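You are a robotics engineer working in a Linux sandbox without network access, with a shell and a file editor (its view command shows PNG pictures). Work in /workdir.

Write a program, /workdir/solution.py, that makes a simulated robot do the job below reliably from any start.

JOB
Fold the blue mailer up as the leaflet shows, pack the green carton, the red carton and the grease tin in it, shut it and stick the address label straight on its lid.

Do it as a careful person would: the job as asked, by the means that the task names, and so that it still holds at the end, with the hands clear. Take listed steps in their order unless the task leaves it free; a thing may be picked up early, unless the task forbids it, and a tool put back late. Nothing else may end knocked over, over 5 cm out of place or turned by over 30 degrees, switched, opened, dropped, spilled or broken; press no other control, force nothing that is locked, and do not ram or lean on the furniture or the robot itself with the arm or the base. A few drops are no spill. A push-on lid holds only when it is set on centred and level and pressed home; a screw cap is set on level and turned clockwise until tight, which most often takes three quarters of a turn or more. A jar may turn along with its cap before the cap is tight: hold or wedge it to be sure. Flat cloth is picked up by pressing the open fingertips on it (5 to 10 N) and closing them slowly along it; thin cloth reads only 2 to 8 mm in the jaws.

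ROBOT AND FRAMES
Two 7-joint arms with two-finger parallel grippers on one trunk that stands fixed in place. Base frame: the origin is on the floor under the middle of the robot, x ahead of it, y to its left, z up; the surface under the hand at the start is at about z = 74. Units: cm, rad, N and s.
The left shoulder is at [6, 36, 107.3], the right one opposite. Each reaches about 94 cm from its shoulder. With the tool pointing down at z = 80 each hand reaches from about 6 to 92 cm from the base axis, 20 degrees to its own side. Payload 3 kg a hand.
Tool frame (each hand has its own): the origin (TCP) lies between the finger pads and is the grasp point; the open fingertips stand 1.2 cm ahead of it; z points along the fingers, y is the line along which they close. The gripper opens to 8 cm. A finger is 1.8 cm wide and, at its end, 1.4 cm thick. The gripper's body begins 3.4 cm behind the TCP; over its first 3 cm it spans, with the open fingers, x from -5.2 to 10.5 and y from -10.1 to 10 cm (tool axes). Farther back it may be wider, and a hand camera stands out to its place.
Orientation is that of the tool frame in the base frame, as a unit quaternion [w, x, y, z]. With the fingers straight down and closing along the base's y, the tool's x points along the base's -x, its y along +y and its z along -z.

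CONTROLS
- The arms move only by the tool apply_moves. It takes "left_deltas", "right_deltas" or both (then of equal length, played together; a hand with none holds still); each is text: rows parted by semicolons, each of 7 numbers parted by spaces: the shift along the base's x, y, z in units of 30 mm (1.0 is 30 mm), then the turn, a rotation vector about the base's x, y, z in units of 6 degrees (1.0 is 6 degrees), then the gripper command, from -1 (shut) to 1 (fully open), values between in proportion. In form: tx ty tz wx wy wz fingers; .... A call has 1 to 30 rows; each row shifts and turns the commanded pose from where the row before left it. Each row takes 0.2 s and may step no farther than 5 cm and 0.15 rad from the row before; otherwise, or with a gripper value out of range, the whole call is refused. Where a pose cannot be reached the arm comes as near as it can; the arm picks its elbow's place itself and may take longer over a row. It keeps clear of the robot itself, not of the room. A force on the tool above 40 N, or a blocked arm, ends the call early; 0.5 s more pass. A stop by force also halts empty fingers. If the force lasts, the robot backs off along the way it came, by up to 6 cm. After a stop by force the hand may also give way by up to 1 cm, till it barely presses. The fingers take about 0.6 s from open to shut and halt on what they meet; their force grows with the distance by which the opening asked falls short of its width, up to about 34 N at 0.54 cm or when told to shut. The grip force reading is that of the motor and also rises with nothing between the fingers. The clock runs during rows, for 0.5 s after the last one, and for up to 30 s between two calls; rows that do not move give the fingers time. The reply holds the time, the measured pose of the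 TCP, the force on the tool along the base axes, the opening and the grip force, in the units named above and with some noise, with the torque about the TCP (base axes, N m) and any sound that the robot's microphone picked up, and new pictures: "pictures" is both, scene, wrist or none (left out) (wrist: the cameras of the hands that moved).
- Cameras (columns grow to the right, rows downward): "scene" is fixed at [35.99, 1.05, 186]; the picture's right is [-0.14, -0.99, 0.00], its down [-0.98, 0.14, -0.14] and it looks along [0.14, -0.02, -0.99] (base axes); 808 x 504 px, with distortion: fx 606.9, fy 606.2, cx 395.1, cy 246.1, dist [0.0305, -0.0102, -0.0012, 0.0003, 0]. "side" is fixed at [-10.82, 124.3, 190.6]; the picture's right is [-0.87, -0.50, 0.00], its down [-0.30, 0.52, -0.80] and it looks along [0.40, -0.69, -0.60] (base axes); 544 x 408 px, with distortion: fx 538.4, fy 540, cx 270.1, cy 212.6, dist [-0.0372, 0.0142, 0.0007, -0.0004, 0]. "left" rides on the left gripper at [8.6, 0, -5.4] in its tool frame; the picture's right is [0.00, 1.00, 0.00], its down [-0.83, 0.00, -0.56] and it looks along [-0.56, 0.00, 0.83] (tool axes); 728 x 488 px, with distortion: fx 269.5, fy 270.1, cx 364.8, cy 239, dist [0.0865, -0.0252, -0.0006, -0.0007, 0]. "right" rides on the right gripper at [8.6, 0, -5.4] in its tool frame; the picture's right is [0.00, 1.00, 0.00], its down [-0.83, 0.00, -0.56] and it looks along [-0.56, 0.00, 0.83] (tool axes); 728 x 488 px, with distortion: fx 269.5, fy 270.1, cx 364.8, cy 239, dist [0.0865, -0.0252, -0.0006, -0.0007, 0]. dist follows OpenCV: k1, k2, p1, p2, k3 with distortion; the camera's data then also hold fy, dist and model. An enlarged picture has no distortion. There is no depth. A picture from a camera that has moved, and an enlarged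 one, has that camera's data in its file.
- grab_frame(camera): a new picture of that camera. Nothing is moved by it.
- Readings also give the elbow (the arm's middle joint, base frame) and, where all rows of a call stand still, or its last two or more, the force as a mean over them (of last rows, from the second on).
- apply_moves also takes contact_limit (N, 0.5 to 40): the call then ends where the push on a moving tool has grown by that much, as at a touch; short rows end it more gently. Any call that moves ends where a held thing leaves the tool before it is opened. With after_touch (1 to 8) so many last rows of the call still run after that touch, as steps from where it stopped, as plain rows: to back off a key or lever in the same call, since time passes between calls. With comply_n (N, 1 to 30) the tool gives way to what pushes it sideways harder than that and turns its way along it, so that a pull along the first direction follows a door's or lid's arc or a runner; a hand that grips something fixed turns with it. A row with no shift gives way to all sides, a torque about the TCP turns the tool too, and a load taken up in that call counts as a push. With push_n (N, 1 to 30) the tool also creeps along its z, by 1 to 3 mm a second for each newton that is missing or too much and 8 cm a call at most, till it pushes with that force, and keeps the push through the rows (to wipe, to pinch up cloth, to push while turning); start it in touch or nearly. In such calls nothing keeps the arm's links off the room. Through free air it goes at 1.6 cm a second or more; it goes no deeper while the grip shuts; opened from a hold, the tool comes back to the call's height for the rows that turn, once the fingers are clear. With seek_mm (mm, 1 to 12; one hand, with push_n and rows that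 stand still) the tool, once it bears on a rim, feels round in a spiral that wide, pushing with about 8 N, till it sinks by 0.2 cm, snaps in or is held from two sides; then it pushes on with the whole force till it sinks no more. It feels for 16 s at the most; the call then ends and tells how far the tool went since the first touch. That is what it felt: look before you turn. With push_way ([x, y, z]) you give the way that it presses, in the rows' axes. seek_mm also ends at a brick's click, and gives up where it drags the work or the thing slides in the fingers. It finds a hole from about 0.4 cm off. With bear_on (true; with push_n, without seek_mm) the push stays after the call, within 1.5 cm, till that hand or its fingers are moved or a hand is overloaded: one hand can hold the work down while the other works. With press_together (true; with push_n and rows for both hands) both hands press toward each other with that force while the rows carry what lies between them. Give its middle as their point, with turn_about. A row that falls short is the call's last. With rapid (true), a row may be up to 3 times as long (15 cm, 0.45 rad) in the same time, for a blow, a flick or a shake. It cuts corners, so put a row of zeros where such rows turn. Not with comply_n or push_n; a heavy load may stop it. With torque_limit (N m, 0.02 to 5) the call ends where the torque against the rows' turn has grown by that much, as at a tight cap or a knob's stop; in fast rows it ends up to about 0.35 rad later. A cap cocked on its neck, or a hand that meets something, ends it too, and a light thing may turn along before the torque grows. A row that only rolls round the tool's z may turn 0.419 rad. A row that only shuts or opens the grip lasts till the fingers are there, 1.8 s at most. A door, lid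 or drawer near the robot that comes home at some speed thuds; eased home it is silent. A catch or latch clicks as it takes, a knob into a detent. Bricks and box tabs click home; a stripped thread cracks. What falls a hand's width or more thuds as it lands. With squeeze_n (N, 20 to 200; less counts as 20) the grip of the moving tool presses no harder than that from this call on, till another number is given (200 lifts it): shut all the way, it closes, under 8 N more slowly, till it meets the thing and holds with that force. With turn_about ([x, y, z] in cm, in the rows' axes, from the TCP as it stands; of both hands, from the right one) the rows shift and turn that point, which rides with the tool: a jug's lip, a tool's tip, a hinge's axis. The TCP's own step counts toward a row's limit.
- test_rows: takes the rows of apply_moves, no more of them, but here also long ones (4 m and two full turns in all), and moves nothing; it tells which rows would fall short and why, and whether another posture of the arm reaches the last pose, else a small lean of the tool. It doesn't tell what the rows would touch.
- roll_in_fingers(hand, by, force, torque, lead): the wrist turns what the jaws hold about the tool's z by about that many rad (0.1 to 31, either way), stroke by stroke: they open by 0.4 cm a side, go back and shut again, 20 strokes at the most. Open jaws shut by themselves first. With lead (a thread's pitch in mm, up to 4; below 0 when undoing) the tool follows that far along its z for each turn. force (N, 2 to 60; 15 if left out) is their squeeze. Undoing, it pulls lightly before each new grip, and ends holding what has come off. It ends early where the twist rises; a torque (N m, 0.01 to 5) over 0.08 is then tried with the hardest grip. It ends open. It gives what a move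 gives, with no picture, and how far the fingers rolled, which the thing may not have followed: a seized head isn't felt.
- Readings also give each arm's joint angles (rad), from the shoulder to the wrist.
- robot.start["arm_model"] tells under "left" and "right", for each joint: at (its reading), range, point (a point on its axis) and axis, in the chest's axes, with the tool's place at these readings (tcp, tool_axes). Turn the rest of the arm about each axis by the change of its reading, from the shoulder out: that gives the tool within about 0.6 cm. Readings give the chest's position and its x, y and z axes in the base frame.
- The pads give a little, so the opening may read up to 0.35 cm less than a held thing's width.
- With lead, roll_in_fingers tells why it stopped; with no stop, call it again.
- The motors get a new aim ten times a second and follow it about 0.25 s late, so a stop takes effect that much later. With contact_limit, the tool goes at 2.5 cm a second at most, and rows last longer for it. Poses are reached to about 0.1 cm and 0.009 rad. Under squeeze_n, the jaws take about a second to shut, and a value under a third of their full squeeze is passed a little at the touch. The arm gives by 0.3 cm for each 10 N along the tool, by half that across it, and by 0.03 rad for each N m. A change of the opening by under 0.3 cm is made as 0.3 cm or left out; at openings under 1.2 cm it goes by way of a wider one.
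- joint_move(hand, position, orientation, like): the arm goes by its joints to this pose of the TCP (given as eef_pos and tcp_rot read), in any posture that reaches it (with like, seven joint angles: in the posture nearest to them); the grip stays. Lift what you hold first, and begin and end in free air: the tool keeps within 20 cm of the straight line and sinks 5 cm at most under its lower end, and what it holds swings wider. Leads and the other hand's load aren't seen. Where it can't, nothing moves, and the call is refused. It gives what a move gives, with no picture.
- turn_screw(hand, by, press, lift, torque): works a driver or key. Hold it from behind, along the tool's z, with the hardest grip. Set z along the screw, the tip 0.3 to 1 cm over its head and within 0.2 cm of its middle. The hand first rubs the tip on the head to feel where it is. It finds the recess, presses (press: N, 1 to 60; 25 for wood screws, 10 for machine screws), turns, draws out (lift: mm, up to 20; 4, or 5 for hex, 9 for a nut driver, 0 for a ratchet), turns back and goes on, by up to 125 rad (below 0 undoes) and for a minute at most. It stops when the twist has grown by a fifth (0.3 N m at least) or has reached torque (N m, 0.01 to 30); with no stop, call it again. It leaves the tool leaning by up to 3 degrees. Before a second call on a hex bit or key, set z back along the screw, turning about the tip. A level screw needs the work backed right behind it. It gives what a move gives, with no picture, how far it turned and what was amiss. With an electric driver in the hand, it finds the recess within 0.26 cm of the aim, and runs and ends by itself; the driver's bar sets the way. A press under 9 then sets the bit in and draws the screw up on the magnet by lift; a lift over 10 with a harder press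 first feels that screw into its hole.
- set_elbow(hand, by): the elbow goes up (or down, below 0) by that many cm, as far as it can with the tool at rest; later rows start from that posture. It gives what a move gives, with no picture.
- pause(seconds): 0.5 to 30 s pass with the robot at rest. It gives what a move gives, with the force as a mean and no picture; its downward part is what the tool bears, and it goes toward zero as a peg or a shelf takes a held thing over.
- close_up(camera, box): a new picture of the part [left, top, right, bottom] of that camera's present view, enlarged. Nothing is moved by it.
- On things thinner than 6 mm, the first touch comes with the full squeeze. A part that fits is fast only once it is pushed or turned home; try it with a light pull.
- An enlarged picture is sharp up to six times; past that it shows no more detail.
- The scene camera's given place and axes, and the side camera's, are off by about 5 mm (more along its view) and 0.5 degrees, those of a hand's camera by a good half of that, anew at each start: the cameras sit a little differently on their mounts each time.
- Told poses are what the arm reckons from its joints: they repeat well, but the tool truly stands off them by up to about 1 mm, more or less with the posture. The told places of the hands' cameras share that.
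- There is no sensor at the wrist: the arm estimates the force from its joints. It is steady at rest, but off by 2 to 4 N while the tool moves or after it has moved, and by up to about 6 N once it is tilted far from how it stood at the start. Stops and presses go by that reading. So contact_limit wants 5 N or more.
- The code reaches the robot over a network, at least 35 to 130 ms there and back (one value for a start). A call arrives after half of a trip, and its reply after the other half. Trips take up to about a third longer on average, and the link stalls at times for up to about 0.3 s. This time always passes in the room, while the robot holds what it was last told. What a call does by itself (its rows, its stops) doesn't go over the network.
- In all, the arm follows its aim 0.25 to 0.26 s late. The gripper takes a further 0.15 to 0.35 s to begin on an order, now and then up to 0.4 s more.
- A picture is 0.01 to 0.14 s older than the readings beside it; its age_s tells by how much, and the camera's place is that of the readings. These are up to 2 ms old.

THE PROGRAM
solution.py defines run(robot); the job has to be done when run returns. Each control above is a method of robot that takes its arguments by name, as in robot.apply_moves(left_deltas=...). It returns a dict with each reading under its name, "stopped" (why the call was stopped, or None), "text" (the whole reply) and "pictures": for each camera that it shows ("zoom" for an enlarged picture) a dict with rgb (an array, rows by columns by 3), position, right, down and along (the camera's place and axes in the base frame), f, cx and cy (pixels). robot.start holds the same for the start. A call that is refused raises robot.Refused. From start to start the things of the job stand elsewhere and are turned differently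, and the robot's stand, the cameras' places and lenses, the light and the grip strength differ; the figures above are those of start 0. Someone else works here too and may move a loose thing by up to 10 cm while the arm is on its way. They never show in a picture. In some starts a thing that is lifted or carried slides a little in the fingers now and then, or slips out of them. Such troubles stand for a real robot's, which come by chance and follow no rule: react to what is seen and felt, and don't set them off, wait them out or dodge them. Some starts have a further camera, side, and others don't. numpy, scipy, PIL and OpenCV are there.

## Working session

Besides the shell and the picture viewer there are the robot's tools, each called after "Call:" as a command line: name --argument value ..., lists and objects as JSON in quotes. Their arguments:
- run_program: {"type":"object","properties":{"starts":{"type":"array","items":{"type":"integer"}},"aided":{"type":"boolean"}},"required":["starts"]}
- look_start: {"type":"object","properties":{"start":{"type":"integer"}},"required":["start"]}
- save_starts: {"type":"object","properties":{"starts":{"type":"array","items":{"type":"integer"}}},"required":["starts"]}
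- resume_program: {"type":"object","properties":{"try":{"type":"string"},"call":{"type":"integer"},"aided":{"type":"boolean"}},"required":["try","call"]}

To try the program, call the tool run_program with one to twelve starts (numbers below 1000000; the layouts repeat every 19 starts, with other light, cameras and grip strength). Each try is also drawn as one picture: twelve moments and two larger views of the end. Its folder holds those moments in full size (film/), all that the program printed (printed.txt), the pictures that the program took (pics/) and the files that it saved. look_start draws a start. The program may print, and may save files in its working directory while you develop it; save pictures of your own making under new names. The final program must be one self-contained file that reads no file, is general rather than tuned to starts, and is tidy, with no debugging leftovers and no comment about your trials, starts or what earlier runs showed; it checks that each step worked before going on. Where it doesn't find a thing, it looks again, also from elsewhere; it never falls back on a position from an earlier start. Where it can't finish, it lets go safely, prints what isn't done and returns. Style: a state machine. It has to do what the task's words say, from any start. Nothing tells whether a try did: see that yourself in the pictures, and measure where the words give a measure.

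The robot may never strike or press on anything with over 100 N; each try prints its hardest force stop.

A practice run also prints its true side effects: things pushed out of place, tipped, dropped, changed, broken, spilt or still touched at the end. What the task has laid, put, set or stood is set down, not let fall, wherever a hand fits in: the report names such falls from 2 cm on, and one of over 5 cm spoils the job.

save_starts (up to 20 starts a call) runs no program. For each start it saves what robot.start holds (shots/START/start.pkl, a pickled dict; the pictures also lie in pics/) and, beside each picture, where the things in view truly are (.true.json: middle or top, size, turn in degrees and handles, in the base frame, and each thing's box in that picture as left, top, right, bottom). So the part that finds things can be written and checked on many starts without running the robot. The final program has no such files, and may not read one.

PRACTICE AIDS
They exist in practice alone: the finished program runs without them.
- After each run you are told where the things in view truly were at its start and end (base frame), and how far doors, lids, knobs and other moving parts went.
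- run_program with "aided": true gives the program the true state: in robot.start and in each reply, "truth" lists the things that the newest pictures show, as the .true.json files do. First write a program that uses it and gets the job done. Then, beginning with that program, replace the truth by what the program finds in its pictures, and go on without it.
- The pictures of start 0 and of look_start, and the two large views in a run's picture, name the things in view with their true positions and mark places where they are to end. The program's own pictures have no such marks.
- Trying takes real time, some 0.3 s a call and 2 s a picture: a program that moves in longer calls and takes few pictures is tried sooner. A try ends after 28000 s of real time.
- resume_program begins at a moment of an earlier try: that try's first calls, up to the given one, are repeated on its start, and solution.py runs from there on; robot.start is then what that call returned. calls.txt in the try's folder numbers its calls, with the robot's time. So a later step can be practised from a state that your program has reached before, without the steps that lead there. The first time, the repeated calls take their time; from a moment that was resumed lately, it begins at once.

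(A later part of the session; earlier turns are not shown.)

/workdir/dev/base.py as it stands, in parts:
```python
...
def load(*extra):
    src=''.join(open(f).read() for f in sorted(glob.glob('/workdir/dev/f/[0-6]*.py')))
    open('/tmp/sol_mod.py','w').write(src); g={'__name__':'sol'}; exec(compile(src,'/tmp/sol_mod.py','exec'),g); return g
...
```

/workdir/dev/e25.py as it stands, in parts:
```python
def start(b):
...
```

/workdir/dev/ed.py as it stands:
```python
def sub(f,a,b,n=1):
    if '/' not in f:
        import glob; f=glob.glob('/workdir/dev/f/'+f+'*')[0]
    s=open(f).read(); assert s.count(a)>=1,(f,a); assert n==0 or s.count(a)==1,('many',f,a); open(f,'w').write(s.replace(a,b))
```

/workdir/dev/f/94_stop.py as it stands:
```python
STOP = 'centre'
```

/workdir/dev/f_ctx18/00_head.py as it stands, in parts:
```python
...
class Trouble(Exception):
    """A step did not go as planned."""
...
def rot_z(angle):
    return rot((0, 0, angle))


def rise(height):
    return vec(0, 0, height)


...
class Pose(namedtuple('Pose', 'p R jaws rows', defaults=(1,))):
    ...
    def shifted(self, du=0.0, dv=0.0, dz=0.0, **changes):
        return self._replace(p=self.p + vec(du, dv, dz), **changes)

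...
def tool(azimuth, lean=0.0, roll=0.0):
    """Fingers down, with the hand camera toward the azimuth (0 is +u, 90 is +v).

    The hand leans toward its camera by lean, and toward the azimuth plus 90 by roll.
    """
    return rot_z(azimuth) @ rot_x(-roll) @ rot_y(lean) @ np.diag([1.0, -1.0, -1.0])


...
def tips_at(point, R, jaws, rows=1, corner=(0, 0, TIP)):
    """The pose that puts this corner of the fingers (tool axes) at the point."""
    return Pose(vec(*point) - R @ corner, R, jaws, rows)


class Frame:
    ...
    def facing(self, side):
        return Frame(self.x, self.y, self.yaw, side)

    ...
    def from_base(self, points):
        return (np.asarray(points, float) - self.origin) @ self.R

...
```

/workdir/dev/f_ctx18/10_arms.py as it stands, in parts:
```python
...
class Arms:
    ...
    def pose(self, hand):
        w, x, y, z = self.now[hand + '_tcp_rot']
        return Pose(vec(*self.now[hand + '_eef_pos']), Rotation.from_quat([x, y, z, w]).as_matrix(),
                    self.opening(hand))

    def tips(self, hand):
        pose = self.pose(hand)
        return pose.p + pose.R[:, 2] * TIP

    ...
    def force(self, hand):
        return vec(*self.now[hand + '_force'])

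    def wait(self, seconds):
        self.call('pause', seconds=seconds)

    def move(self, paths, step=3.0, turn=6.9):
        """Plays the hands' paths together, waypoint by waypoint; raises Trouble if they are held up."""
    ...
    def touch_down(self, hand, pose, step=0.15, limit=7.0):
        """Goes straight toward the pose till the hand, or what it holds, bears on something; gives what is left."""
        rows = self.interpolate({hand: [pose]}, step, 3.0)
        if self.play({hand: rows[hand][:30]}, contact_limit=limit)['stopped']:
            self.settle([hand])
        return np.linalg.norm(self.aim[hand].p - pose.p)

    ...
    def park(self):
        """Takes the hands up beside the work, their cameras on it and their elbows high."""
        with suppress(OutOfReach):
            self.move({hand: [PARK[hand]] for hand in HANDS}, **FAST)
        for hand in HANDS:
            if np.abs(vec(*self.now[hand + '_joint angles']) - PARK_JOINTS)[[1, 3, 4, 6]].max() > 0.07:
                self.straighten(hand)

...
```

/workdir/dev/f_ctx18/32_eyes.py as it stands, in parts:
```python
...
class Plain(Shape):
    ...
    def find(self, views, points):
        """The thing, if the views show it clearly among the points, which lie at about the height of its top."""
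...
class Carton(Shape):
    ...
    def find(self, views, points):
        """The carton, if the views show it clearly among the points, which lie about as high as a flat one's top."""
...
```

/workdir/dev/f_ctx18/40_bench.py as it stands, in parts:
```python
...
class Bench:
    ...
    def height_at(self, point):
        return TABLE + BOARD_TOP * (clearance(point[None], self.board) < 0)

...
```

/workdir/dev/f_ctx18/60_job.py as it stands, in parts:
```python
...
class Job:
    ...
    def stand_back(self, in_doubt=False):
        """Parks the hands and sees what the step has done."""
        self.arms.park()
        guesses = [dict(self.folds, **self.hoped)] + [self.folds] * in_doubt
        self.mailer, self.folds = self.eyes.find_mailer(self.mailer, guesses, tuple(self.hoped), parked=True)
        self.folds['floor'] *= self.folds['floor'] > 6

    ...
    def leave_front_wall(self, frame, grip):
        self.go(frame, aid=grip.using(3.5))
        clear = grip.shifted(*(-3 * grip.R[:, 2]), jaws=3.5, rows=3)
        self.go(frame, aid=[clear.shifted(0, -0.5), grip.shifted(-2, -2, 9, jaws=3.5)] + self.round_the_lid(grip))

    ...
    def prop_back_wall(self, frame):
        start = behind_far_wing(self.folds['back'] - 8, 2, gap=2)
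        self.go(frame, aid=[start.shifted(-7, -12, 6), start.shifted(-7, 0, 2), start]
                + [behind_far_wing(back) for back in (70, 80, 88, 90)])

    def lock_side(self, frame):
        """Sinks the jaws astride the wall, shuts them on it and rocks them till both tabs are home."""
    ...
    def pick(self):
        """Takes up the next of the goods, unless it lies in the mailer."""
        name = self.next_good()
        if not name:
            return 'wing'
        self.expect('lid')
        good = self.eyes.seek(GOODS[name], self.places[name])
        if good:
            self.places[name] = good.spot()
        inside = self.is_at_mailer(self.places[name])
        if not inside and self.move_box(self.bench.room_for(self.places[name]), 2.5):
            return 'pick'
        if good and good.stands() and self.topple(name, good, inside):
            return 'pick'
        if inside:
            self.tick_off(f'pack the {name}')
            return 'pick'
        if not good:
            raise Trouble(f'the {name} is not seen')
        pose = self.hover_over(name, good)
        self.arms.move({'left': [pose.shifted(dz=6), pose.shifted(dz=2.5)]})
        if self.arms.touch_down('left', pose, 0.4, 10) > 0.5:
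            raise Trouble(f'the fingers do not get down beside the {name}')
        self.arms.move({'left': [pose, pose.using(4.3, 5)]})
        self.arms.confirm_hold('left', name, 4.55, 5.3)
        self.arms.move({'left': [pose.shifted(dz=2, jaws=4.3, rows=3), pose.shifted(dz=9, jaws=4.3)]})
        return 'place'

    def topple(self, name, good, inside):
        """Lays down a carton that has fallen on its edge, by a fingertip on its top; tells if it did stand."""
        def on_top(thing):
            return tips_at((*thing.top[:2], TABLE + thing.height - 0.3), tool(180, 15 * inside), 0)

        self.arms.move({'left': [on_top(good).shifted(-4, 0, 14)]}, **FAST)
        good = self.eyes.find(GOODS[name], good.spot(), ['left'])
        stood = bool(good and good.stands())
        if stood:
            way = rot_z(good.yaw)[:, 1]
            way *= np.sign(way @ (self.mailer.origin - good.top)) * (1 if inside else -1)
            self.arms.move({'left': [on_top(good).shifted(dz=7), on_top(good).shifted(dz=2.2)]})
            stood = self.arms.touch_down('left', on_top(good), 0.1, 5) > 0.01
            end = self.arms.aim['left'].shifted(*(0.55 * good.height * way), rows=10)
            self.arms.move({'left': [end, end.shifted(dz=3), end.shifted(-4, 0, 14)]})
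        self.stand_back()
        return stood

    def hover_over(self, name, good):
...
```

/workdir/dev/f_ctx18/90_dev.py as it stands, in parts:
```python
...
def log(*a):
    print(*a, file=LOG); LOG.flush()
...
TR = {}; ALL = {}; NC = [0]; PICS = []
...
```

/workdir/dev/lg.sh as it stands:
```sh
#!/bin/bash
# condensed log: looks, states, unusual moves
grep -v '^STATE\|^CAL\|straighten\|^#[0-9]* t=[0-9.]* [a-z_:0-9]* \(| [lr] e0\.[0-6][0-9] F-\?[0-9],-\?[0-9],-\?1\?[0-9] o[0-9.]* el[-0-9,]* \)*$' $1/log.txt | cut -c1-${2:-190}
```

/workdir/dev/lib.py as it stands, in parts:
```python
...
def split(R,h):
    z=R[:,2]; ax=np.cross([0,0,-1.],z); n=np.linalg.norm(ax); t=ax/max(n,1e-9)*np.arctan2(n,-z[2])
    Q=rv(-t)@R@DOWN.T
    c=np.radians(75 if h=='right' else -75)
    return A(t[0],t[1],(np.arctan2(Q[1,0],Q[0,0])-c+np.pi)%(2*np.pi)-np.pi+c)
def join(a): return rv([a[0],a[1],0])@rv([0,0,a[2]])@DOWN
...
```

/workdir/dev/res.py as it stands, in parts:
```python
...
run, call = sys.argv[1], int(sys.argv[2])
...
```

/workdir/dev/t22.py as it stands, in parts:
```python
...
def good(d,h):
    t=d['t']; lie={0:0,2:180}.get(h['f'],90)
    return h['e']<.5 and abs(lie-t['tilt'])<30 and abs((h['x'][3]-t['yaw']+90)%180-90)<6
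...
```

```bash
cd /workdir; python3 - <<'E'
import pickle
s=pickle.load(open('shots/0/start.pkl','rb'))
print([j['range'] for j in s['arm_model']['left']['joints']] if 'joints' in s['arm_model']['left'] else s['arm_model']['left'])
E
ls runs/138_start89 runs/138_start89/film | head -40
```

```text
{'at': [-0.00559, -0.37036, 0.07103, 2.67995, 0.03491, 0.83182, 0.03718], 'range': [[-2.86234, 2.86234], [-1.72788, 1.72788], [-2.86234, 2.86234], [0.10472, 3.03687], [-2.86234, 2.86234], [-0.57596, 3.12414], [-3.64774, 2.07694]], 'point': [[6.0, 36.0, 0.0], [6.0, 36.0, 0.0], [-5.44, 35.94, 29.46], [2.23, 35.39, 32.44], [36.13, 33.84, 12.66], [36.13, 33.84, 12.66], [44.92, 33.52, 1.96]], 'axis': [[0.0, 0.0, -1.0], [-0.0056, 1.0, 0.0], [0.362, 0.002, -0.9322], [0.0606, 0.9978, 0.0257], [-0.7385, 0.0275, 0.6737], [0.0371, 0.9993, -0.0001], [0.0003, 0.0001, 1.0]], 'slides': [False, False, False, False, False, False, False], 'tcp': [44.92, 33.51, -8.04], 'tool_axes': [[-1.0, -0.0001, 0.0003], [-0.0001, 1.0, -0.0001], [-0.0003, -0.0001, -1.0]]}
runs/138_start89:
calls.txt
film
film.png
left.png
pics
printed.txt
right.png
scene.png
solution.py

runs/138_start89/film:
00_0s.png
01_19s.png
02_44s.png
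03_84s.png
04_109s.png
05_135s.png
06_167s.png
07_212s.png
08_256s.png
09_317s.png
10_377s.png
11_401s.png
```

```bash
cd /workdir; for s in 94; do echo == $s; python3 - <<E
L=[l.split() for l in open('runs/135_start$s/calls.txt')]
out=[];t0=0
for n,t,_,c in L:
    t=float(t)
    if t<215: out.append(f"{n}:{t-t0:.1f}" if c=='apply_moves' else c[0].upper())
    t0=t
print(' '.join(out))
E
done; dev/lg.sh runs/136_start94 150 | head -40
```

```text
== 94
1:3.0 G G G 5:3.0 G G 8:3.0 C 10:3.9 C G G 14:4.8 15:3.5 16:2.2 C G G 20:4.0 C G G 24:6.5 25:6.6 26:4.0 P 28:3.0 29:1.3 30:0.8 31:2.1 32:3.6 J C G G 37:3.5 C G G 41:4.8 42:1.4 43:2.2 44:5.3 45:0.8 46:1.2 47:1.7 48:2.4 C G G 52:3.1 C G G 56:4.2 57:3.0 58:6.2 59:4.6 P 61:2.1 62:4.8 63:2.6 64:3.1 65:1.2 66:1.7 67:6.6 68:1.8 69:4.8 P 71:4.2 72:2.6 73:2.1 C G G 77:3.8 C G G 81:5.1 82:1.4 83:1.9 84:2.8 85:0.7 C G G 89:4.9 90:6.9
== survey call 0
      FIND address label 5 (array([ 58.52, -43.3 ,  81.59]), -100.1, 1.6) ([58.6, -43.3, 81.5], -100.0, 0)
layout 18 [51.78, -6.16, -64.61] true [51.79, -6.18, -64.45] edge 40.0 rear 93.0 [57.0, 28.0, 92.0] [58.52, -43.3, -100.06]
== front_wall call 9
== overhang call 9
      LOOK approach:1414<overhang:1494 [51.75, -6.15, -64.6] d=0.04 s=0.69 ERR=0.09 | 
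      LOOK stand_back:1407<overhang:1506 [51.04, -6.47, -64.71] d=0.18 s=0.95 ERR=0.06 | 
== overhang call 19
== front_wall call 19
      LOOK approach:1414<front_wall:1518 [51.07, -6.5, -64.62] d=0.06 s=0.63 ERR=0.04 | 
#29 t=66 front_wall:1523 | l e11.20 F2,-1,-2 o0.00 el14,24 | r e11.47 F1,0,-2 o7.96 el31,-26  proached as far as the arm can: row 3 (row 3: the arm wo
#30 t=67 front_wall:1523 | l e11.23 F1,-1,-2 o0.00 el14,24 | r e10.59 F0,-1,-2 o7.96 el30,-26  pproached as far as the arm can: row 1 (row 1: the arm 
      LOOK stand_back:1407<front_wall:1524 [51.2, -6.31, -65.94] d=0.46 s=0.92 ERR=0.08 F=86(87) RF=-11(-11) LF=-11 | 
== front_wall call 36
== square_up call 36
      LOOK approach:1414<take_front_wall:1434<square_up:1535 [51.19, -6.3, -65.93] d=0.02 s=0.86 ERR=0.08 | 
      LOOK stand_back:1407<square_up:1538 [50.49, -4.87, -90.45] d=0.18 s=0.93 ERR=0.04 floor=0 B=0 F=86 | 
== square_up call 51
== back_wall call 51
      LOOK approach:1414<take_front_wall:1434<back_wall:1544 [50.48, -4.91, -90.4] d=0.05 s=0.82 ERR=0.08 | 
#68 t=155 back_wall:1555 | l e0.84 F-6,3,19 o7.99 el27,29 
      LOOK stand_back:1407<back_wall:1562 [50.3, -4.92, -90.55] d=0.20 s=0.84 ERR=0.10 floor=0 B=79 lid=2(1) F=86 | 
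== square_up call 76
== side_wall call 76
      LOOK approach:1414<take_front_wall:1434<side_wall:1589 [50.31, -4.9, -90.52] d=0.03 s=0.75 ERR=0.07 | 
      LOOK side_wall:1591 [60.08, -9.48, -90.33] d=0.05 s=0.69 ERR=0.05 B=74(74) | 
      LOOK fold_ears:1633<side_wall:1596 [60.16, -9.47, -90.0] d=0.13 s=0.59 ERR=0.14 B=65(64) LB=80 LF=77(76) | 
#111 t=274 lock_side:1665 | l e0.29 F0,0,5 o1.26 el25,16  heard: click, click
      LOOK stand_back:1407<side_wall:1613 [60.12, -9.45, -90.8] d=0.18 s=0.83 ERR=0.07 Lo=90 Lt=90 Li=87 LF=90 LB=89 F=88 B=90 lid=1(2) | 
== side_wall call 118
== side_wall call 118
      LOOK approach:1414<take_front_wall:1434<side_wall:1589 [60.04, -9.48, -90.57] d=0.13 s=0.63 ERR=0.10 | 
      LOOK side_wall:1591 [59.95, 8.92, -89.99] d=0.03 s=0.62 ERR=0.07 | 
      LOOK fold_ears:1633<side_wall:1596 [60.0, 9.01, -90.14] d=0.12 s=0.58 ERR=0.18 RB=85 RF=77 | 
#147 t=358 lock_side:1659 | r e0.24 F0,-1,-1 o2.24 el30,-24 stopped in row 12 (right hand): the held thing left the tool; the commanded pose is now th
#150 t=364 lock_side:1665 | r e0.43 F-3,3,5 o1.26 el32,-26  heard: click, click
      LOOK stand_back:1407<side_wall:1613 [59.92, 9.09, -90.06] d=0.13 s=0.78 ERR=0.04 Ro=90 Rt=90 Ri=87 RF=90 RB=90 F=90 B=91 lid=-0(1) | 
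== side_wall call 158
== centre call 158
```

```bash
cd /workdir/dev; python3 - <<'E'
from ed import sub
sub('60','''        if first:
            self.leave_front_wall(frame, grip)
            self.prop_back_wall(frame)
        self.go(frame, onward)
        self.lock_side(frame)
        if first:
            self.go(frame, aid=tips_at((-20, 8, 21), tool(180), 0))
        else:
            self.leave_front_wall(frame, grip)
''','''        self.leave_front_wall(frame, grip)
        if first:
            self.prop_back_wall(frame)
        self.go(frame, onward)
        self.lock_side(frame)
        if first:
            self.go(frame, aid=tips_at((-20, 8, 21), tool(180), 0))
''')
E
cd ..; dev/mk.sh 90_dev.py 91_truth.py 94_stop.py
```

```text
(no output)
```

Call:
run_program --starts '[85,88,89,94]' --aided true

```text
start 85: the program ran to its end; ended at 396 s after 163 calls; force stops 0; side effects: none; picture: runs/139_start85/film.png
truly, at the start (base frame, cm): blue mailer middle [46.0, 3.1, 74.1], turned -100.0 degrees; green carton middle [55.3, 35.2, 75.6], turned -85.0 degrees; blue mailer inside top [46.4, 3.0, 74.3], turned -100.0 degrees; red carton middle [47.5, 34.5, 75.6], turned -85.0 degrees; grease tin middle [39.9, 33.9, 75.6], turned -85.0 degrees; address label middle [47.0, -31.1, 81.5], turned -101.0 degrees; blue mailer right outer wall middle [43.8, -10.0, 74.1], turned to -0.0 degrees (shut 90.0, open 0.0); blue mailer right back ear middle [52.8, -10.3, 74.1], turned to 0.0 degrees (shut 90.0, open 0.0); blue mailer right wall top middle [43.1, -13.8, 74.1], turned to 0.0 degrees (shut 90.0, open 0.0); blue mailer back wall middle [55.0, 1.6, 74.1], turned to -0.0 degrees (shut 90.0, open 0.0); order board middle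 [47.3, 34.5, 74.4], turned -85.0 degrees; blue mailer right front ear middle [35.1, -7.2, 74.1], turned to -0.0 degrees (shut 90.0, open 0.0); blue mailer right inner wall middle [42.5, -17.4, 74.1], turned to 0.0 degrees (shut 90.0, open 0.0); blue mailer right lid wing middle [61.9, -11.0, 74.1], turned to 0.0 degrees (shut 90.0, open 0.0); blue mailer front wall middle [37.0, 4.6, 74.1], turned to 0.0 degrees (shut 90.0, open 0.0); blue mailer lid middle [63.8, 0.1, 74.1], turned to -0.0 degrees (shut 90.0, open 0.0)
truly, at the end (base frame, cm): blue mailer middle [57.7, 16.0, 74.1], turned -90.0 degrees; green carton middle [55.3, 35.2, 75.6], turned -85.0 degrees; blue mailer inside top [58.1, 16.1, 74.3], turned -90.0 degrees; red carton middle [47.5, 34.5, 75.6], turned -85.0 degrees; grease tin middle [39.9, 33.9, 75.6], turned -85.0 degrees; address label middle [47.0, -31.1, 81.5], turned -101.0 degrees; blue mailer left lid wing middle [63.3, 27.3, 86.5], turned to 0.0 degrees (shut 90.0, open 0.0); blue mailer tuck flap middle [63.2, 16.1, 95.1], turned to 1.1 degrees (shut 90.0, open 0.0); blue mailer left wall top middle [57.6, 25.6, 81.0], turned to 92.5 degrees (shut 90.0, open 0.0); blue mailer lid middle [63.3, 16.1, 86.5], turned to 0.7 degrees (shut 90.0, open 0.0); label feeder middle [51.3, -31.9, 77.7], turned -101.0 degrees; blue mailer left outer wall middle [57.6, 25.9, 77.6], turned to 89.6 degrees (shut 90.0, open 0.0); blue mailer left inner wall middle [57.6, 25.2, 77.6], turned to 86.9 degrees (shut 90.0, open 0.0); blue mailer left back ear middle [60.8, 25.6, 77.5], turned to 89.5 degrees (shut 90.0, open 0.0); blue mailer left front ear middle [54.5, 25.6, 77.5], turned to 89.5 degrees (shut 90.0, open 0.0); order board middle [47.3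, 34.5, 74.4], turned -85.0 degrees
truly, parts that move: blue mailer right outer wall turns from 90 (shut) to 0 (open) degrees: -0 at the start, -0 to 90.4 on the way, 89.6 at the end; blue mailer right back ear turns from 90 (shut) to 0 (open) degrees: 0 at the start, -1.2 to 146.2 on the way, 89.5 at the end; blue mailer right wall top turns from 90 (shut) to 0 (open) degrees: 0 at the start, 0 to 97.9 on the way, 90.6 at the end; blue mailer back wall turns from 90 (shut) to 0 (open) degrees: -0 at the start, -0 to 90.7 on the way, 89.6 at the end; blue mailer right front ear turns from 90 (shut) to 0 (open) degrees: -0 at the start, -27.9 to 136.3 on the way, 89.5 at the end; blue mailer right inner wall turns from 90 (shut) to 0 (open) degrees: 0 at the start, 0 to 108.7 on the way, 88.8 at the end; blue mailer right lid wing turns from 90 (shut) to 0 (open) degrees: 0 at the start, 0 to 4.8 on the way, 1.3 at the end; blue mailer front wall turns from 90 (shut) to 0 (open) degrees: 0 at the start, 0 to 146.9 on the way, 88.9 at the end
Not done: fold the mailer, pack the green carton, pack the red carton, pack the grease tin, shut the lid, stick the label

start 88: the program ran to its end; ended at 361 s after 148 calls; force stops 0; side effects: none; picture: runs/139_start88/film.png
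truly, at the start (base frame, cm): blue mailer middle [55.1, -4.8, 74.1], turned -95.0 degrees; green carton middle [49.8, 25.7, 75.6], turned 96.0 degrees; blue mailer inside top [55.5, -4.8, 74.3], turned -95.0 degrees; red carton middle [57.5, 26.5, 75.6], turned 96.0 degrees; grease tin middle [65.1, 27.2, 75.6], turned 96.0 degrees; address label middle [56.4, -44.8, 81.5], turned -79.0 degrees; order board middle [57.7, 26.5, 74.4], turned 96.0 degrees; orange towel middle [74.8, 46.0, 75.9], its own corners [[71.8, 41.2, 74.3], [66.2, 49.6, 74.3], [69.7, 50.9, 78.0], [87.1, 37.5, 74.3]], 36% lying open; blue mailer left inner wall middle [56.9, 16.0, 74.1], turned to 0.0 degrees (shut 90.0, open 0.0); blue mailer right outer wall middle [53.9, -18.0, 74.1], turned to -0.0 degrees (shut 90.0, open 0.0); blue mailer right front ear middle [45.1, -16.0, 74.1], turned to -0.0 degrees (shut 90.0, open 0.0); blue mailer left wall top middle [56.6, 12.3, 74.1], turned to 0.0 degrees (shut 90.0, open 0.0); blue mailer right wall top middle [53.6, -21.8, 74.1], turned to 0.0 degrees (shut 90.0, open 0.0); blue mailer front wall middle [46.0, -4.0, 74.1], turned to 0.0 degrees (shut 90.0, open 0.0); blue mailer right inner wall middle [53.3, -25.5, 74.1], turned to 0.0 degrees (shut 90.0, open 0.0); blue mailer right back ear middle [63.0, -17.5, 74.1], turned to 0.0 degrees (shut 90.0, open 0.0)
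truly, at the end (base frame, cm): blue mailer middle [60.2, 7.6, 74.1], turned -90.0 degrees; green carton middle [49.8, 25.7, 75.6], turned 96.0 degrees; blue mailer inside top [60.6, 7.6, 74.3], turned -90.0 degrees; red carton middle [57.5, 26.5, 75.6], turned 96.0 degrees; grease tin middle [65.1, 27.2, 75.6], turned 96.0 degrees; address label middle [56.4, -44.8, 81.5], turned -79.0 degrees; blue mailer left lid wing middle [66.0, 18.9, 86.5], turned to 0.1 degrees (shut 90.0, open 0.0); label feeder middle [60.6, -44.0, 77.7], turned -79.0 degrees; blue mailer tuck flap middle [65.9, 7.6, 95.1], turned to 1.1 degrees (shut 90.0, open 0.0); blue mailer left wall top middle [60.2, 17.2, 81.1], turned to 80.6 degrees (shut 90.0, open 0.0); order board middle [57.7, 26.5, 74.4], turned 96.0 degrees; blue mailer left outer wall middle [60.2, 17.5, 77.6], turned to 89.7 degrees (shut 90.0, open 0.0); blue mailer left front ear middle [57.0, 17.2, 77.5], turned to 89.5 degrees (shut 90.0, open 0.0); orange towel middle [74.8, 46.0, 75.9], its own corners [[71.8, 41.2, 74.3], [66.2, 49.6, 74.3], [69.7, 50.9, 78.0], [87.1, 37.5, 74.3]], 36% lying open; blue mailer left inner wall middle [60.2, 16.8, 77.8], turned to 98.7 degrees (shut 90.0, open 0.0); blue mailer left back ear middle [63.4, 17.2, 77.5], turned to 89.5 degrees (shut 90.0, open 0.0)
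truly, parts that move: blue mailer left inner wall turns from 90 (shut) to 0 (open) degrees: 0 at the start, 0 to 110.2 on the way, 98.7 at the end; blue mailer right outer wall turns from 90 (shut) to 0 (open) degrees: -0 at the start, -0 to 90.4 on the way, 89.6 at the end; blue mailer right front ear turns from 90 (shut) to 0 (open) degrees: -0 at the start, -24.9 to 136.1 on the way, 89.5 at the end; blue mailer left wall top turns from 90 (shut) to 0 (open) degrees: 0 at the start, -0.5 to 90.4 on the way, 80.6 at the end; blue mailer right wall top turns from 90 (shut) to 0 (open) degrees: 0 at the start, 0 to 97.7 on the way, 81.5 at the end; blue mailer front wall turns from 90 (shut) to 0 (open) degrees: 0 at the start, 0 to 145.5 on the way, 88.9 at the end; blue mailer right inner wall turns from 90 (shut) to 0 (open) degrees: 0 at the start, 0 to 108 on the way, 97.9 at the end; blue mailer right back ear turns from 90 (shut) to 0 (open) degrees: 0 at the start, -1.2 to 146.4 on the way, 89.5 at the end
Not done: fold the mailer, pack the green carton, pack the red carton, pack the grease tin, shut the lid, stick the label

start 89: the program ran to its end; ended at 379 s after 157 calls; force stops 0; side effects: none; picture: runs/139_start89/film.png
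truly, at the start (base frame, cm): blue mailer middle [52.3, -2.0, 74.1], turned -116.0 degrees; green carton middle [54.5, 28.8, 75.6], turned 83.0 degrees; blue mailer inside top [52.7, -2.2, 74.3], turned -116.0 degrees; red carton middle [62.3, 27.9, 75.6], turned 83.0 degrees; grease tin middle [69.8, 27.0, 75.6], turned 83.0 degrees; address label middle [54.0, -44.9, 81.5], turned -76.0 degrees; blue mailer right back ear middle [55.2, -16.7, 74.1], turned to 0.0 degrees (shut 90.0, open 0.0); blue mailer back wall middle [60.5, -6.0, 74.1], turned to -0.0 degrees (shut 90.0, open 0.0); blue mailer right lid wing middle [63.7, -20.0, 74.1], turned to 0.0 degrees (shut 90.0, open 0.0); order board middle [62.5, 27.8, 74.4], turned 83.0 degrees; blue mailer left inner wall middle [61.3, 16.7, 74.1], turned to 0.0 degrees (shut 90.0, open 0.0); blue mailer lid middle [68.6, -9.8, 74.1], turned to -0.0 degrees (shut 90.0, open 0.0); blue mailer left wall top middle [59.7, 13.4, 74.1], turned to 0.0 degrees (shut 90.0, open 0.0); blue mailer left front ear middle [49.4, 12.7, 74.1], turned to -0.0 degrees (shut 90.0, open 0.0); blue mailer right outer wall middle [46.5, -14.0, 74.1], turned to -0.0 degrees (shut 90.0, open 0.0); blue mailer left outer wall middle [58.1, 10.0, 74.1], turned to -0.0 degrees (shut 90.0, open 0.0)
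truly, at the end (base frame, cm): blue mailer middle [60.2, 9.1, 74.1], turned -90.0 degrees; green carton middle [54.5, 28.8, 75.6], turned 83.0 degrees; blue mailer inside top [60.6, 9.1, 74.3], turned -90.0 degrees; red carton middle [62.3, 27.9, 75.6], turned 83.0 degrees; grease tin middle [69.8, 27.0, 75.6], turned 83.0 degrees; address label middle [54.0, -44.9, 81.5], turned -76.0 degrees; blue mailer left lid wing middle [65.8, 20.4, 86.5], turned to 0.0 degrees (shut 90.0, open 0.0); label feeder middle [58.2, -43.8, 77.7], turned -76.0 degrees; blue mailer tuck flap middle [65.8, 9.1, 95.1], turned to 1.1 degrees (shut 90.0, open 0.0); blue mailer left wall top middle [60.1, 18.6, 81.1], turned to 81.4 degrees (shut 90.0, open 0.0); order board middle [62.5, 27.8, 74.4], turned 83.0 degrees; blue mailer left outer wall middle [60.1, 18.9, 77.6], turned to 89.7 degrees (shut 90.0, open 0.0); blue mailer left front ear middle [56.9, 18.6, 77.5], turned to 89.5 degrees (shut 90.0, open 0.0); blue mailer left inner wall middle [60.1, 18.2, 77.8], turned to 98.0 degrees (shut 90.0, open 0.0); blue mailer left back ear middle [63.3, 18.6, 77.5], turned to 89.5 degrees (shut 90.0, open 0.0); blue mailer lid middle [65.9, 9.1, 86.5], turned to 0.8 degrees (shut 90.0, open 0.0)
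truly, parts that move: blue mailer right back ear turns from 90 (shut) to 0 (open) degrees: 0 at the start, -1.2 to 146.6 on the way, 89.5 at the end; blue mailer back wall turns from 90 (shut) to 0 (open) degrees: -0 at the start, -0 to 90.1 on the way, 89.3 at the end; blue mailer right lid wing turns from 90 (shut) to 0 (open) degrees: 0 at the start, 0 to 4.7 on the way, 1.3 at the end; blue mailer left inner wall turns from 90 (shut) to 0 (open) degrees: 0 at the start, 0 to 106.2 on the way, 98 at the end; blue mailer lid turns from 90 (shut) to 0 (open) degrees: -0 at the start, -0 to 12.8 on the way, 0.8 at the end; blue mailer left wall top turns from 90 (shut) to 0 (open) degrees: 0 at the start, -0.5 to 97.3 on the way, 81.4 at the end; blue mailer left front ear turns from 90 (shut) to 0 (open) degrees: -0 at the start, -25.5 to 130.7 on the way, 89.5 at the end; blue mailer right outer wall turns from 90 (shut) to 0 (open) degrees: -0 at the start, -0 to 90.4 on the way, 89.7 at the end
Not done: fold the mailer, pack the green carton, pack the red carton, pack the grease tin, shut the lid, stick the label

start 94: the program ran to its end; ended at 382 s after 159 calls; force stops 0; side effects: none; picture: runs/139_start94/film.png
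truly, at the start (base frame, cm): blue mailer middle [51.8, -6.2, 74.1], turned -64.0 degrees; green carton middle [65.1, 27.5, 75.6], turned -91.0 degrees; blue mailer inside top [52.2, -6.0, 74.3], turned -64.0 degrees; red carton middle [57.3, 27.6, 75.6], turned -91.0 degrees; grease tin middle [49.7, 27.7, 75.6], turned -91.0 degrees; address label middle [58.6, -43.3, 81.5], turned -100.0 degrees; order board middle [57.1, 27.6, 74.4], turned -91.0 degrees; blue mailer right back ear middle [65.1, -13.1, 74.1], turned to 0.0 degrees (shut 90.0, open 0.0); blue mailer right wall top middle [59.2, -21.6, 74.1], turned to 0.0 degrees (shut 90.0, open 0.0); blue mailer right outer wall middle [57.5, -18.2, 74.1], turned to -0.0 degrees (shut 90.0, open 0.0); blue mailer right inner wall middle [60.8, -24.9, 74.1], turned to 0.0 degrees (shut 90.0, open 0.0); blue mailer right lid wing middle [72.9, -8.5, 74.1], turned to 0.0 degrees (shut 90.0, open 0.0); blue mailer left lid wing middle [63.2, 11.8, 74.1], turned to 0.0 degrees (shut 90.0, open 0.0); blue mailer back wall middle [60.0, -2.2, 74.1], turned to -0.0 degrees (shut 90.0, open 0.0); blue mailer right front ear middle [48.9, -20.9, 74.1], turned to -0.0 degrees (shut 90.0, open 0.0); blue mailer left back ear middle [54.7, 8.5, 74.1], turned to 0.0 degrees (shut 90.0, open 0.0)
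truly, at the end (base frame, cm): blue mailer middle [60.2, 9.2, 74.1], turned -90.0 degrees; green carton middle [65.1, 27.5, 75.6], turned -91.0 degrees; blue mailer inside top [60.6, 9.3, 74.3], turned -90.0 degrees; red carton middle [57.3, 27.6, 75.6], turned -91.0 degrees; grease tin middle [49.7, 27.7, 75.6], turned -91.0 degrees; address label middle [58.6, -43.3, 81.5], turned -100.0 degrees; blue mailer left lid wing middle [65.7, 20.5, 86.5], turned to -0.1 degrees (shut 90.0, open 0.0); label feeder middle [62.8, -44.0, 77.7], turned -100.0 degrees; blue mailer tuck flap middle [65.6, 9.3, 95.1], turned to 1.1 degrees (shut 90.0, open 0.0); blue mailer left wall top middle [60.2, 18.8, 81.1], turned to 80.0 degrees (shut 90.0, open 0.0); order board middle [57.1, 27.6, 74.4], turned -91.0 degrees; blue mailer left outer wall middle [60.2, 19.1, 77.6], turned to 89.7 degrees (shut 90.0, open 0.0); blue mailer left front ear middle [57.0, 18.7, 77.5], turned to 89.5 degrees (shut 90.0, open 0.0); blue mailer left inner wall middle [60.2, 18.4, 77.8], turned to 99.3 degrees (shut 90.0, open 0.0); blue mailer left back ear middle [63.3, 18.8, 77.5], turned to 89.5 degrees (shut 90.0, open 0.0); blue mailer lid middle [65.8, 9.3, 86.5], turned to 0.7 degrees (shut 90.0, open 0.0)
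truly, parts that move: blue mailer right back ear turns from 90 (shut) to 0 (open) degrees: 0 at the start, -1.2 to 147.3 on the way, 89.5 at the end; blue mailer right wall top turns from 90 (shut) to 0 (open) degrees: 0 at the start, -0.1 to 97.9 on the way, 82 at the end; blue mailer right outer wall turns from 90 (shut) to 0 (open) degrees: -0 at the start, -0 to 90.4 on the way, 89.6 at the end; blue mailer right inner wall turns from 90 (shut) to 0 (open) degrees: 0 at the start, -0.1 to 101.7 on the way, 97.3 at the end; blue mailer right lid wing turns from 90 (shut) to 0 (open) degrees: 0 at the start, 0 to 4.1 on the way, 0.9 at the end; blue mailer left lid wing turns from 90 (shut) to 0 (open) degrees: 0 at the start, -0.2 to 0 on the way, -0.1 at the end; blue mailer back wall turns from 90 (shut) to 0 (open) degrees: -0 at the start, -0 to 91 on the way, 90 at the end; blue mailer right front ear turns from 90 (shut) to 0 (open) degrees: -0 at the start, -26.4 to 134.8 on the way, 89.5 at the end
Not done: fold the mailer, pack the green carton, pack the red carton, pack the grease tin, shut the lid, stick the label
```

```bash
cd /workdir; cat > dev/c6.py <<'E'
def custom(self):
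    def ang():
        self.arms.call('grab_frame', camera='scene')
        log('ANG', {n[12:]: t['now'] for n, t in TR.items() if 'now' in t and ('top' in n or 'inner' in n)})
    ang()
    for side in (1, -1):
        f = self.mailer.facing(side)
        p = tips_at((9.35, -1, RIM), tool(-90), 0)
        self.go(f, [p.shifted(8, -5, 12), p.shifted(dz=5), p.shifted(dz=1), p.shifted(dz=0.4, rows=3), p.shifted(dz=-0.5, rows=8)])
        self.arms.wait(1); ang()
        log('F', self.arms.force(f.work), f.from_base(self.arms.tips(f.work)))
        self.go(f, [p.shifted(dz=1, rows=3), p.shifted(dz=5), p.shifted(8, -5, 12)])
        self.arms.park(); self.arms.wait(5); ang()
E
grep '^== centre' runs/139_start94/log.txt; python3 dev/res.py runs/139_start94 153 dev/c6.py; grep -n 'RIM =' dev/f/*.py; tail -5 runs/139_start94/calls.txt; grep '^==' runs/139_start94/log.txt | tail -3
```

```text
== centre call 158
side_wall 118 [60.14, -9.35, -89.84]
dev/f/20_card.py:7:RIM = 7.05              # the height of the shut lid
155 378.8 s apply_moves
156 378.8 s close_up
157 378.9 s grab_frame
158 379.0 s grab_frame
159 381.6 s apply_moves
== side_wall call 118
== side_wall call 158
== centre call 158
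```

```bash
cd /workdir; python3 dev/res.py runs/139_start94 158 dev/c6.py
```

```text
centre 158 [60.26, 9.28, -89.76]
```

Call:
resume_program --try "139_start94" --call 158 --aided true

```text
start 94: the program ran to its end; ended at 423 s after 20 calls; force stops 0; side effects: none; picture: runs/140_start94/film.png
truly, at the start (base frame, cm): blue mailer middle [51.8, -6.2, 74.1], turned -64.0 degrees; green carton middle [65.1, 27.5, 75.6], turned -91.0 degrees; blue mailer inside top [52.2, -6.0, 74.3], turned -64.0 degrees; red carton middle [57.3, 27.6, 75.6], turned -91.0 degrees; grease tin middle [49.7, 27.7, 75.6], turned -91.0 degrees; address label middle [58.6, -43.3, 81.5], turned -100.0 degrees; order board middle [57.1, 27.6, 74.4], turned -91.0 degrees; blue mailer right back ear middle [65.1, -13.1, 74.1], turned to 0.0 degrees (shut 90.0, open 0.0); blue mailer right wall top middle [59.2, -21.6, 74.1], turned to 0.0 degrees (shut 90.0, open 0.0); blue mailer right outer wall middle [57.5, -18.2, 74.1], turned to -0.0 degrees (shut 90.0, open 0.0); blue mailer right inner wall middle [60.8, -24.9, 74.1], turned to 0.0 degrees (shut 90.0, open 0.0); blue mailer right lid wing middle [72.9, -8.5, 74.1], turned to 0.0 degrees (shut 90.0, open 0.0); blue mailer left lid wing middle [63.2, 11.8, 74.1], turned to 0.0 degrees (shut 90.0, open 0.0); blue mailer back wall middle [60.0, -2.2, 74.1], turned to -0.0 degrees (shut 90.0, open 0.0); blue mailer right front ear middle [48.9, -20.9, 74.1], turned to -0.0 degrees (shut 90.0, open 0.0); blue mailer left back ear middle [54.7, 8.5, 74.1], turned to 0.0 degrees (shut 90.0, open 0.0)
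truly, at the end (base frame, cm): blue mailer middle [60.2, 9.3, 74.1], turned -90.0 degrees; green carton middle [65.1, 27.5, 75.6], turned -91.0 degrees; blue mailer inside top [60.6, 9.3, 74.3], turned -90.0 degrees; red carton middle [57.3, 27.6, 75.6], turned -91.0 degrees; grease tin middle [49.7, 27.7, 75.6], turned -91.0 degrees; address label middle [58.6, -43.3, 81.5], turned -100.0 degrees; blue mailer left lid wing middle [65.8, 20.6, 86.5], turned to -0.1 degrees (shut 90.0, open 0.0); label feeder middle [62.8, -44.0, 77.7], turned -100.0 degrees; blue mailer tuck flap middle [65.7, 9.3, 95.1], turned to 1.1 degrees (shut 90.0, open 0.0); blue mailer left wall top middle [60.2, 18.8, 81.1], turned to 85.1 degrees (shut 90.0, open 0.0); order board middle [57.1, 27.6, 74.4], turned -91.0 degrees; blue mailer left outer wall middle [60.2, 19.1, 77.6], turned to 89.6 degrees (shut 90.0, open 0.0); blue mailer left front ear middle [57.0, 18.7, 77.5], turned to 89.5 degrees (shut 90.0, open 0.0); blue mailer left inner wall middle [60.2, 18.4, 77.7], turned to 94.8 degrees (shut 90.0, open 0.0); blue mailer left back ear middle [63.3, 18.8, 77.5], turned to 89.5 degrees (shut 90.0, open 0.0); blue mailer lid middle [65.8, 9.3, 86.5], turned to 0.6 degrees (shut 90.0, open 0.0)
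truly, parts that move: blue mailer right back ear turns from 90 (shut) to 0 (open) degrees: 0 at the start, -1.2 to 147.3 on the way, 89.5 at the end; blue mailer right wall top turns from 90 (shut) to 0 (open) degrees: 0 at the start, -0.1 to 97.9 on the way, 82.8 at the end; blue mailer right outer wall turns from 90 (shut) to 0 (open) degrees: -0 at the start, -0 to 90.4 on the way, 89.6 at the end; blue mailer right inner wall turns from 90 (shut) to 0 (open) degrees: 0 at the start, -0.1 to 101.7 on the way, 96.5 at the end; blue mailer right lid wing turns from 90 (shut) to 0 (open) degrees: 0 at the start, 0 to 4.1 on the way, 0.9 at the end; blue mailer left lid wing turns from 90 (shut) to 0 (open) degrees: 0 at the start, -0.2 to 0 on the way, -0.1 at the end; blue mailer back wall turns from 90 (shut) to 0 (open) degrees: -0 at the start, -0 to 91 on the way, 90 at the end; blue mailer right front ear turns from 90 (shut) to 0 (open) degrees: -0 at the start, -26.4 to 134.8 on the way, 89.5 at the end
Not done: fold the mailer, pack the green carton, pack the red carton, pack the grease tin, shut the lid, stick the label
```

```bash
cd /workdir; grep -v '^CAL\|^STATE' runs/140_start94/log.txt | cut -c1-200
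```

```text
ANG {'left wall top': 80.0, 'left inner wall': 99.3}
#3 t=387  | r e0.53 F-5,-2,8 o0.00 el23,-16 
#4 t=388  | r e0.63 F-4,-3,10 o0.00 el23,-16 
#5 t=389 pause 
ANG {'left wall top': 80.0, 'left inner wall': 99.3, 'right wall top': 82.8, 'right inner wall': 96.6}
F [-3.2 -2.6  9.9] [ 9.24 -0.95  7.17]
#7 t=392  | r e0.03 F-1,0,-1 o0.00 el16,-25 
#8 t=395  | l e0.10 F0,-2,-2 o3.98 el12,37 | r e0.07 F-1,0,-2 o0.00 el12,-38 
#9 t=400 pause 
ANG {'left wall top': 80.0, 'left inner wall': 99.3, 'right wall top': 82.8, 'right inner wall': 96.6}
#11 t=407  | l e0.56 F-5,-1,12 o0.00 el25,28 
#12 t=408  | l e0.64 F-5,-2,14 o0.00 el25,28 
#13 t=409 pause 
ANG {'left wall top': 85.1, 'left inner wall': 95.2, 'right wall top': 82.8, 'right inner wall': 96.6}
F [-4.7 -1.6 13.9] [ 9.32 -0.93  7.19]
#15 t=412  | l e0.06 F1,-1,-2 o0.00 el14,34 
#16 t=416  | l e0.08 F0,-1,-3 o0.00 el12,37 | r e0.08 F-2,0,-2 o0.00 el12,-38 
#17 t=421 pause 
ANG {'left wall top': 85.1, 'left inner wall': 94.8, 'right wall top': 82.8, 'right inner wall': 96.6}
#19 t=423 withdraw:2005 | l e0.12 F0,-1,-2 o0.00 el12,37 | r e0.06 F-1,1,-2 o0.00 el12,-38 
```

```bash
cd /workdir/dev; python3 - <<'E'
from ed import sub
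sub('60','''        if self.arms.touch_down('left', pose, 0.4, 10) > 0.5:
            raise Trouble(f'the fingers do not get down beside the {name}')
''','''        if self.arms.touch_down('left', pose, 0.4, 10) > 0.5:
            self.arms.move({'left': [pose.shifted(dz=9)]})
            self.make_room(name)
            return 'pick'
''')
sub('60','''            self.arms.move({'left': [on_top(good).shifted(dz=7), on_top(good).shifted(dz=2.2)]})
            stood = self.arms.touch_down('left', on_top(good), 0.1, 5) > 0.01
            end = self.arms.aim['left'].shifted(*(0.55 * good.height * way), rows=10)
            self.arms.move({'left': [end, end.shifted(dz=3), end.shifted(-4, 0, 14)]})
        self.stand_back()
        return stood
''','''            stood = self.drag(on_top(good), 0.55 * good.height * way)
        self.stand_back()
        return stood

    def make_room(self, name):
        """Draws the thing away from the other goods, when the fingers do not get down beside it."""
        def room_at(point):
            nearest = min(np.linalg.norm((point - other)[:2]) for other in crowd)
            return min(nearest, point[0] - self.bench.edge + 6)

        top = self.places[name]
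        others = [self.eyes.find(GOODS[other], top, ['left']) for other in SLOTS if other != name]
        crowd = [other.top for other in others if other] + [self.mailer.origin]
        way = max((3 * rot_z(angle)[:, 0] for angle in range(0, 360, 20)), key=lambda way: room_at(top + way))
        self.drag(tips_at((*top[:2], self.bench.height_at(top) + 0.6), tool(90), 0), way - rise(0.2))
        self.stand_back()

    def drag(self, lowest, shift):
        """Lowers the left hand till it bears on a thing's top, and draws it along; tells if it did bear."""
        self.arms.move({'left': [lowest.shifted(dz=7), lowest.shifted(dz=3)]})
        bears = self.arms.touch_down('left', lowest, 0.1, 5) > 0.01
        end = self.arms.aim['left'].shifted(*shift, rows=10)
        self.arms.move({'left': [end, end.shifted(dz=3), end.shifted(-4, 0, 14)]})
        return bears
''')
E
cd ..; echo "STOP = 'wing'" > dev/f/94_stop.py; dev/mk.sh 90_dev.py 91_truth.py 94_stop.py
```

```text
(no output)
```

Call:
run_program --starts '[93]' --aided true

```text
start 93: the program ran to its end; ended at 494 s after 250 calls; force stops 0; side effects: none; picture: runs/141_start93/film.png
truly, at the start (base frame, cm): blue mailer middle [46.3, 6.4, 74.1], turned -72.0 degrees; green carton middle [61.0, 40.8, 75.6], turned -96.0 degrees; blue mailer inside top [46.6, 6.5, 74.3], turned -72.0 degrees; red carton middle [53.3, 41.6, 75.6], turned -96.0 degrees; grease tin middle [45.7, 42.4, 75.6], turned -96.0 degrees; address label middle [50.1, -26.1, 81.5], turned -121.0 degrees; order board middle [53.1, 41.6, 74.4], turned -96.0 degrees; blue mailer right front ear middle [41.3, -7.8, 74.1], turned to -0.0 degrees (shut 90.0, open 0.0); blue mailer front wall middle [37.6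, 3.6, 74.1], turned to 0.0 degrees (shut 90.0, open 0.0); blue mailer right outer wall middle [50.3, -6.3, 74.1], turned to -0.0 degrees (shut 90.0, open 0.0); blue mailer right wall top middle [51.4, -9.9, 74.1], turned to 0.0 degrees (shut 90.0, open 0.0); blue mailer right inner wall middle [52.5, -13.5, 74.1], turned to 0.0 degrees (shut 90.0, open 0.0); blue mailer right back ear middle [58.4, -2.4, 74.1], turned to 0.0 degrees (shut 90.0, open 0.0); blue mailer left inner wall middle [40.0, 26.2, 74.1], turned to 0.0 degrees (shut 90.0, open 0.0); blue mailer back wall middle [54.9, 9.1, 74.1], turned to -0.0 degrees (shut 90.0, open 0.0); orange towel middle [69.8, 61.0, 75.9], its own corners [[66.8, 56.2, 74.3], [61.2, 64.6, 74.3], [64.7, 65.9, 78.0], [82.1, 52.5, 74.3]], 36% lying open
truly, at the end (base frame, cm): blue mailer middle [57.0, 0.0, 74.1], turned -90.0 degrees; green carton middle [57.5, -3.0, 75.1], turned 0.0 degrees; blue mailer inside top [57.4, 0.0, 74.3], turned -90.0 degrees; red carton middle [57.7, 2.8, 75.1], turned 0.0 degrees; grease tin middle [56.8, 0.0, 76.7], turned 84.0 degrees; address label middle [50.1, -26.1, 81.5], turned -121.0 degrees; label feeder middle [53.8, -28.3, 77.7], turned -121.0 degrees; order board middle [53.1, 41.6, 74.4], turned -96.0 degrees; blue mailer right lid wing middle [62.6, -11.2, 86.5], turned to 1.3 degrees (shut 90.0, open 0.0); blue mailer left lid wing middle [62.5, 11.3, 86.5], turned to 0.1 degrees (shut 90.0, open 0.0); teal swim shirt middle [73.7, -52.9, 77.2], its own corners (two of the hem, then the upper outer ends) [[81.6, -52.5, 74.1], [74.4, -53.3, 74.1], [68.8, -43.1, 74.1], [79.2, -60.6, 74.1]], the middle of its top edge [65.3, -50.7, 74.5], 21% lying open; blue mailer right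 wall top middle [57.1, -9.5, 81.0], turned to 92.4 degrees (shut 90.0, open 0.0); blue mailer left wall top middle [57.0, 9.5, 81.1], turned to 87.4 degrees (shut 90.0, open 0.0); blue mailer tuck flap middle [62.5, 0.0, 95.1], turned to 1.0 degrees (shut 90.0, open 0.0); orange towel middle [69.8, 61.0, 75.9], its own corners [[66.8, 56.2, 74.3], [61.2, 64.6, 74.3], [64.7, 65.9, 78.0], [82.1, 52.5, 74.3]], 36% lying open; blue mailer right outer wall middle [57.1, -9.9, 77.6], turned to 89.6 degrees (shut 90.0, open 0.0)
truly, parts that move: blue mailer right front ear turns from 90 (shut) to 0 (open) degrees: -0 at the start, -26.9 to 135.2 on the way, 89.5 at the end; blue mailer front wall turns from 90 (shut) to 0 (open) degrees: 0 at the start, 0 to 146.2 on the way, 89.6 at the end; blue mailer right outer wall turns from 90 (shut) to 0 (open) degrees: -0 at the start, -0 to 90.4 on the way, 89.6 at the end; blue mailer right wall top turns from 90 (shut) to 0 (open) degrees: 0 at the start, 0 to 97.7 on the way, 92.4 at the end; blue mailer right inner wall turns from 90 (shut) to 0 (open) degrees: 0 at the start, 0 to 101.7 on the way, 87.1 at the end; blue mailer right back ear turns from 90 (shut) to 0 (open) degrees: 0 at the start, -1.2 to 146 on the way, 89.5 at the end; blue mailer left inner wall turns from 90 (shut) to 0 (open) degrees: 0 at the start, 0 to 111.1 on the way, 92 at the end; blue mailer back wall turns from 90 (shut) to 0 (open) degrees: -0 at the start, -0 to 90.3 on the way, 90 at the end
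Not done: shut the lid, stick the label
```

```bash
cd /workdir; dev/lg.sh runs/141_start93 190 | sed -n '/== centre/,$p' | head -70
```

```text
== centre call 150
      LOOK approach:1414<anchor:1452<move_box:1681<centre:1674 [55.75, 22.06, -89.83] d=0.10 s=0.67 ERR=0.07 | 
      LOOK stand_back:1407<move_box:1684<centre:1674 [57.01, -0.02, -89.76] d=0.05 s=0.79 ERR=0.05 lid=1 | 
== centre call 164
== pick call 164
      FIND green carton 3 (array([61.03, 40.8 , 76.5 ]), 263.7, 1.5) ([61.0, 40.8, 75.6], -96.0, 0)
      FIND green carton 2 (array([60.98, 40.8 , 76.56]), 264.0, 1.5) ([61.0, 40.8, 75.6], -96.0, 0)
      FIND green carton 2 (array([60.95, 40.6 , 76.4 ]), 263.9, 1.5) ([61.0, 40.8, 75.6], -96.0, 0)
== place call 177
      LOOK approach:1414<place:1787 [57.03, -0.02, -90.04] d=0.07 s=0.60 ERR=0.04 | 
      LOOK stand_back:1407<place:1796 [57.01, -0.03, -89.75] d=0.08 s=0.80 ERR=0.05 lid=1 | 
== pick call 189
      FIND green carton 3 (array([57.36, -2.96, 76.64]), 0.0, 1.5) ([57.5, -3.0, 75.1], 0.0, 0)
== pick call 192
      FIND red carton 3 (array([53.29, 41.65, 76.39]), 263.8, 1.5) ([53.3, 41.6, 75.6], -96.0, 0)
      FIND red carton 2 (array([53.21, 41.59, 76.6 ]), -95.8, 1.5) ([53.3, 41.6, 75.6], -96.0, 0)
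      FIND red carton 2 (array([53.23, 41.57, 76.4 ]), 264.0, 1.5) ([53.3, 41.6, 75.6], -96.0, 0)
== place call 205
      LOOK approach:1414<place:1787 [57.04, 0.01, -90.04] d=0.10 s=0.59 ERR=0.05 | 
      LOOK stand_back:1407<place:1796 [57.0, -0.03, -89.75] d=0.10 s=0.81 ERR=0.05 lid=1 | 
== pick call 218
      FIND red carton 3 (array([57.67,  2.82, 76.11]), -0.1, 1.5) ([57.7, 2.8, 75.1], 0.0, 0)
== pick call 221
      FIND grease tin 3 (array([45.75, 42.5 , 76.4 ]), 90.0, 1.6) ([45.7, 42.4, 75.6], -96.0, 0)
      FIND grease tin 2 (array([45.5, 42.5, 76.4]), 75.0, 1.6) ([45.7, 42.4, 75.6], -96.0, 0)
      FIND grease tin 2 (array([45.75, 42.25, 76.4 ]), 90.0, 1.6) ([45.7, 42.4, 75.6], -96.0, 0)
== place call 234
      LOOK approach:1414<place:1787 [57.03, -0.02, -89.91] d=0.05 s=0.60 ERR=0.05 | 
      LOOK stand_back:1407<place:1796 [57.02, -0.02, -89.79] d=0.03 s=0.81 ERR=0.04 lid=1 | 
== pick call 246
      FIND grease tin 3 (array([56.97, -0.05, 76.2 ]), 75.0, 1.6) ([56.8, 0.0, 76.7], 84.0, 0)
== pick call 249
== wing call 249
```

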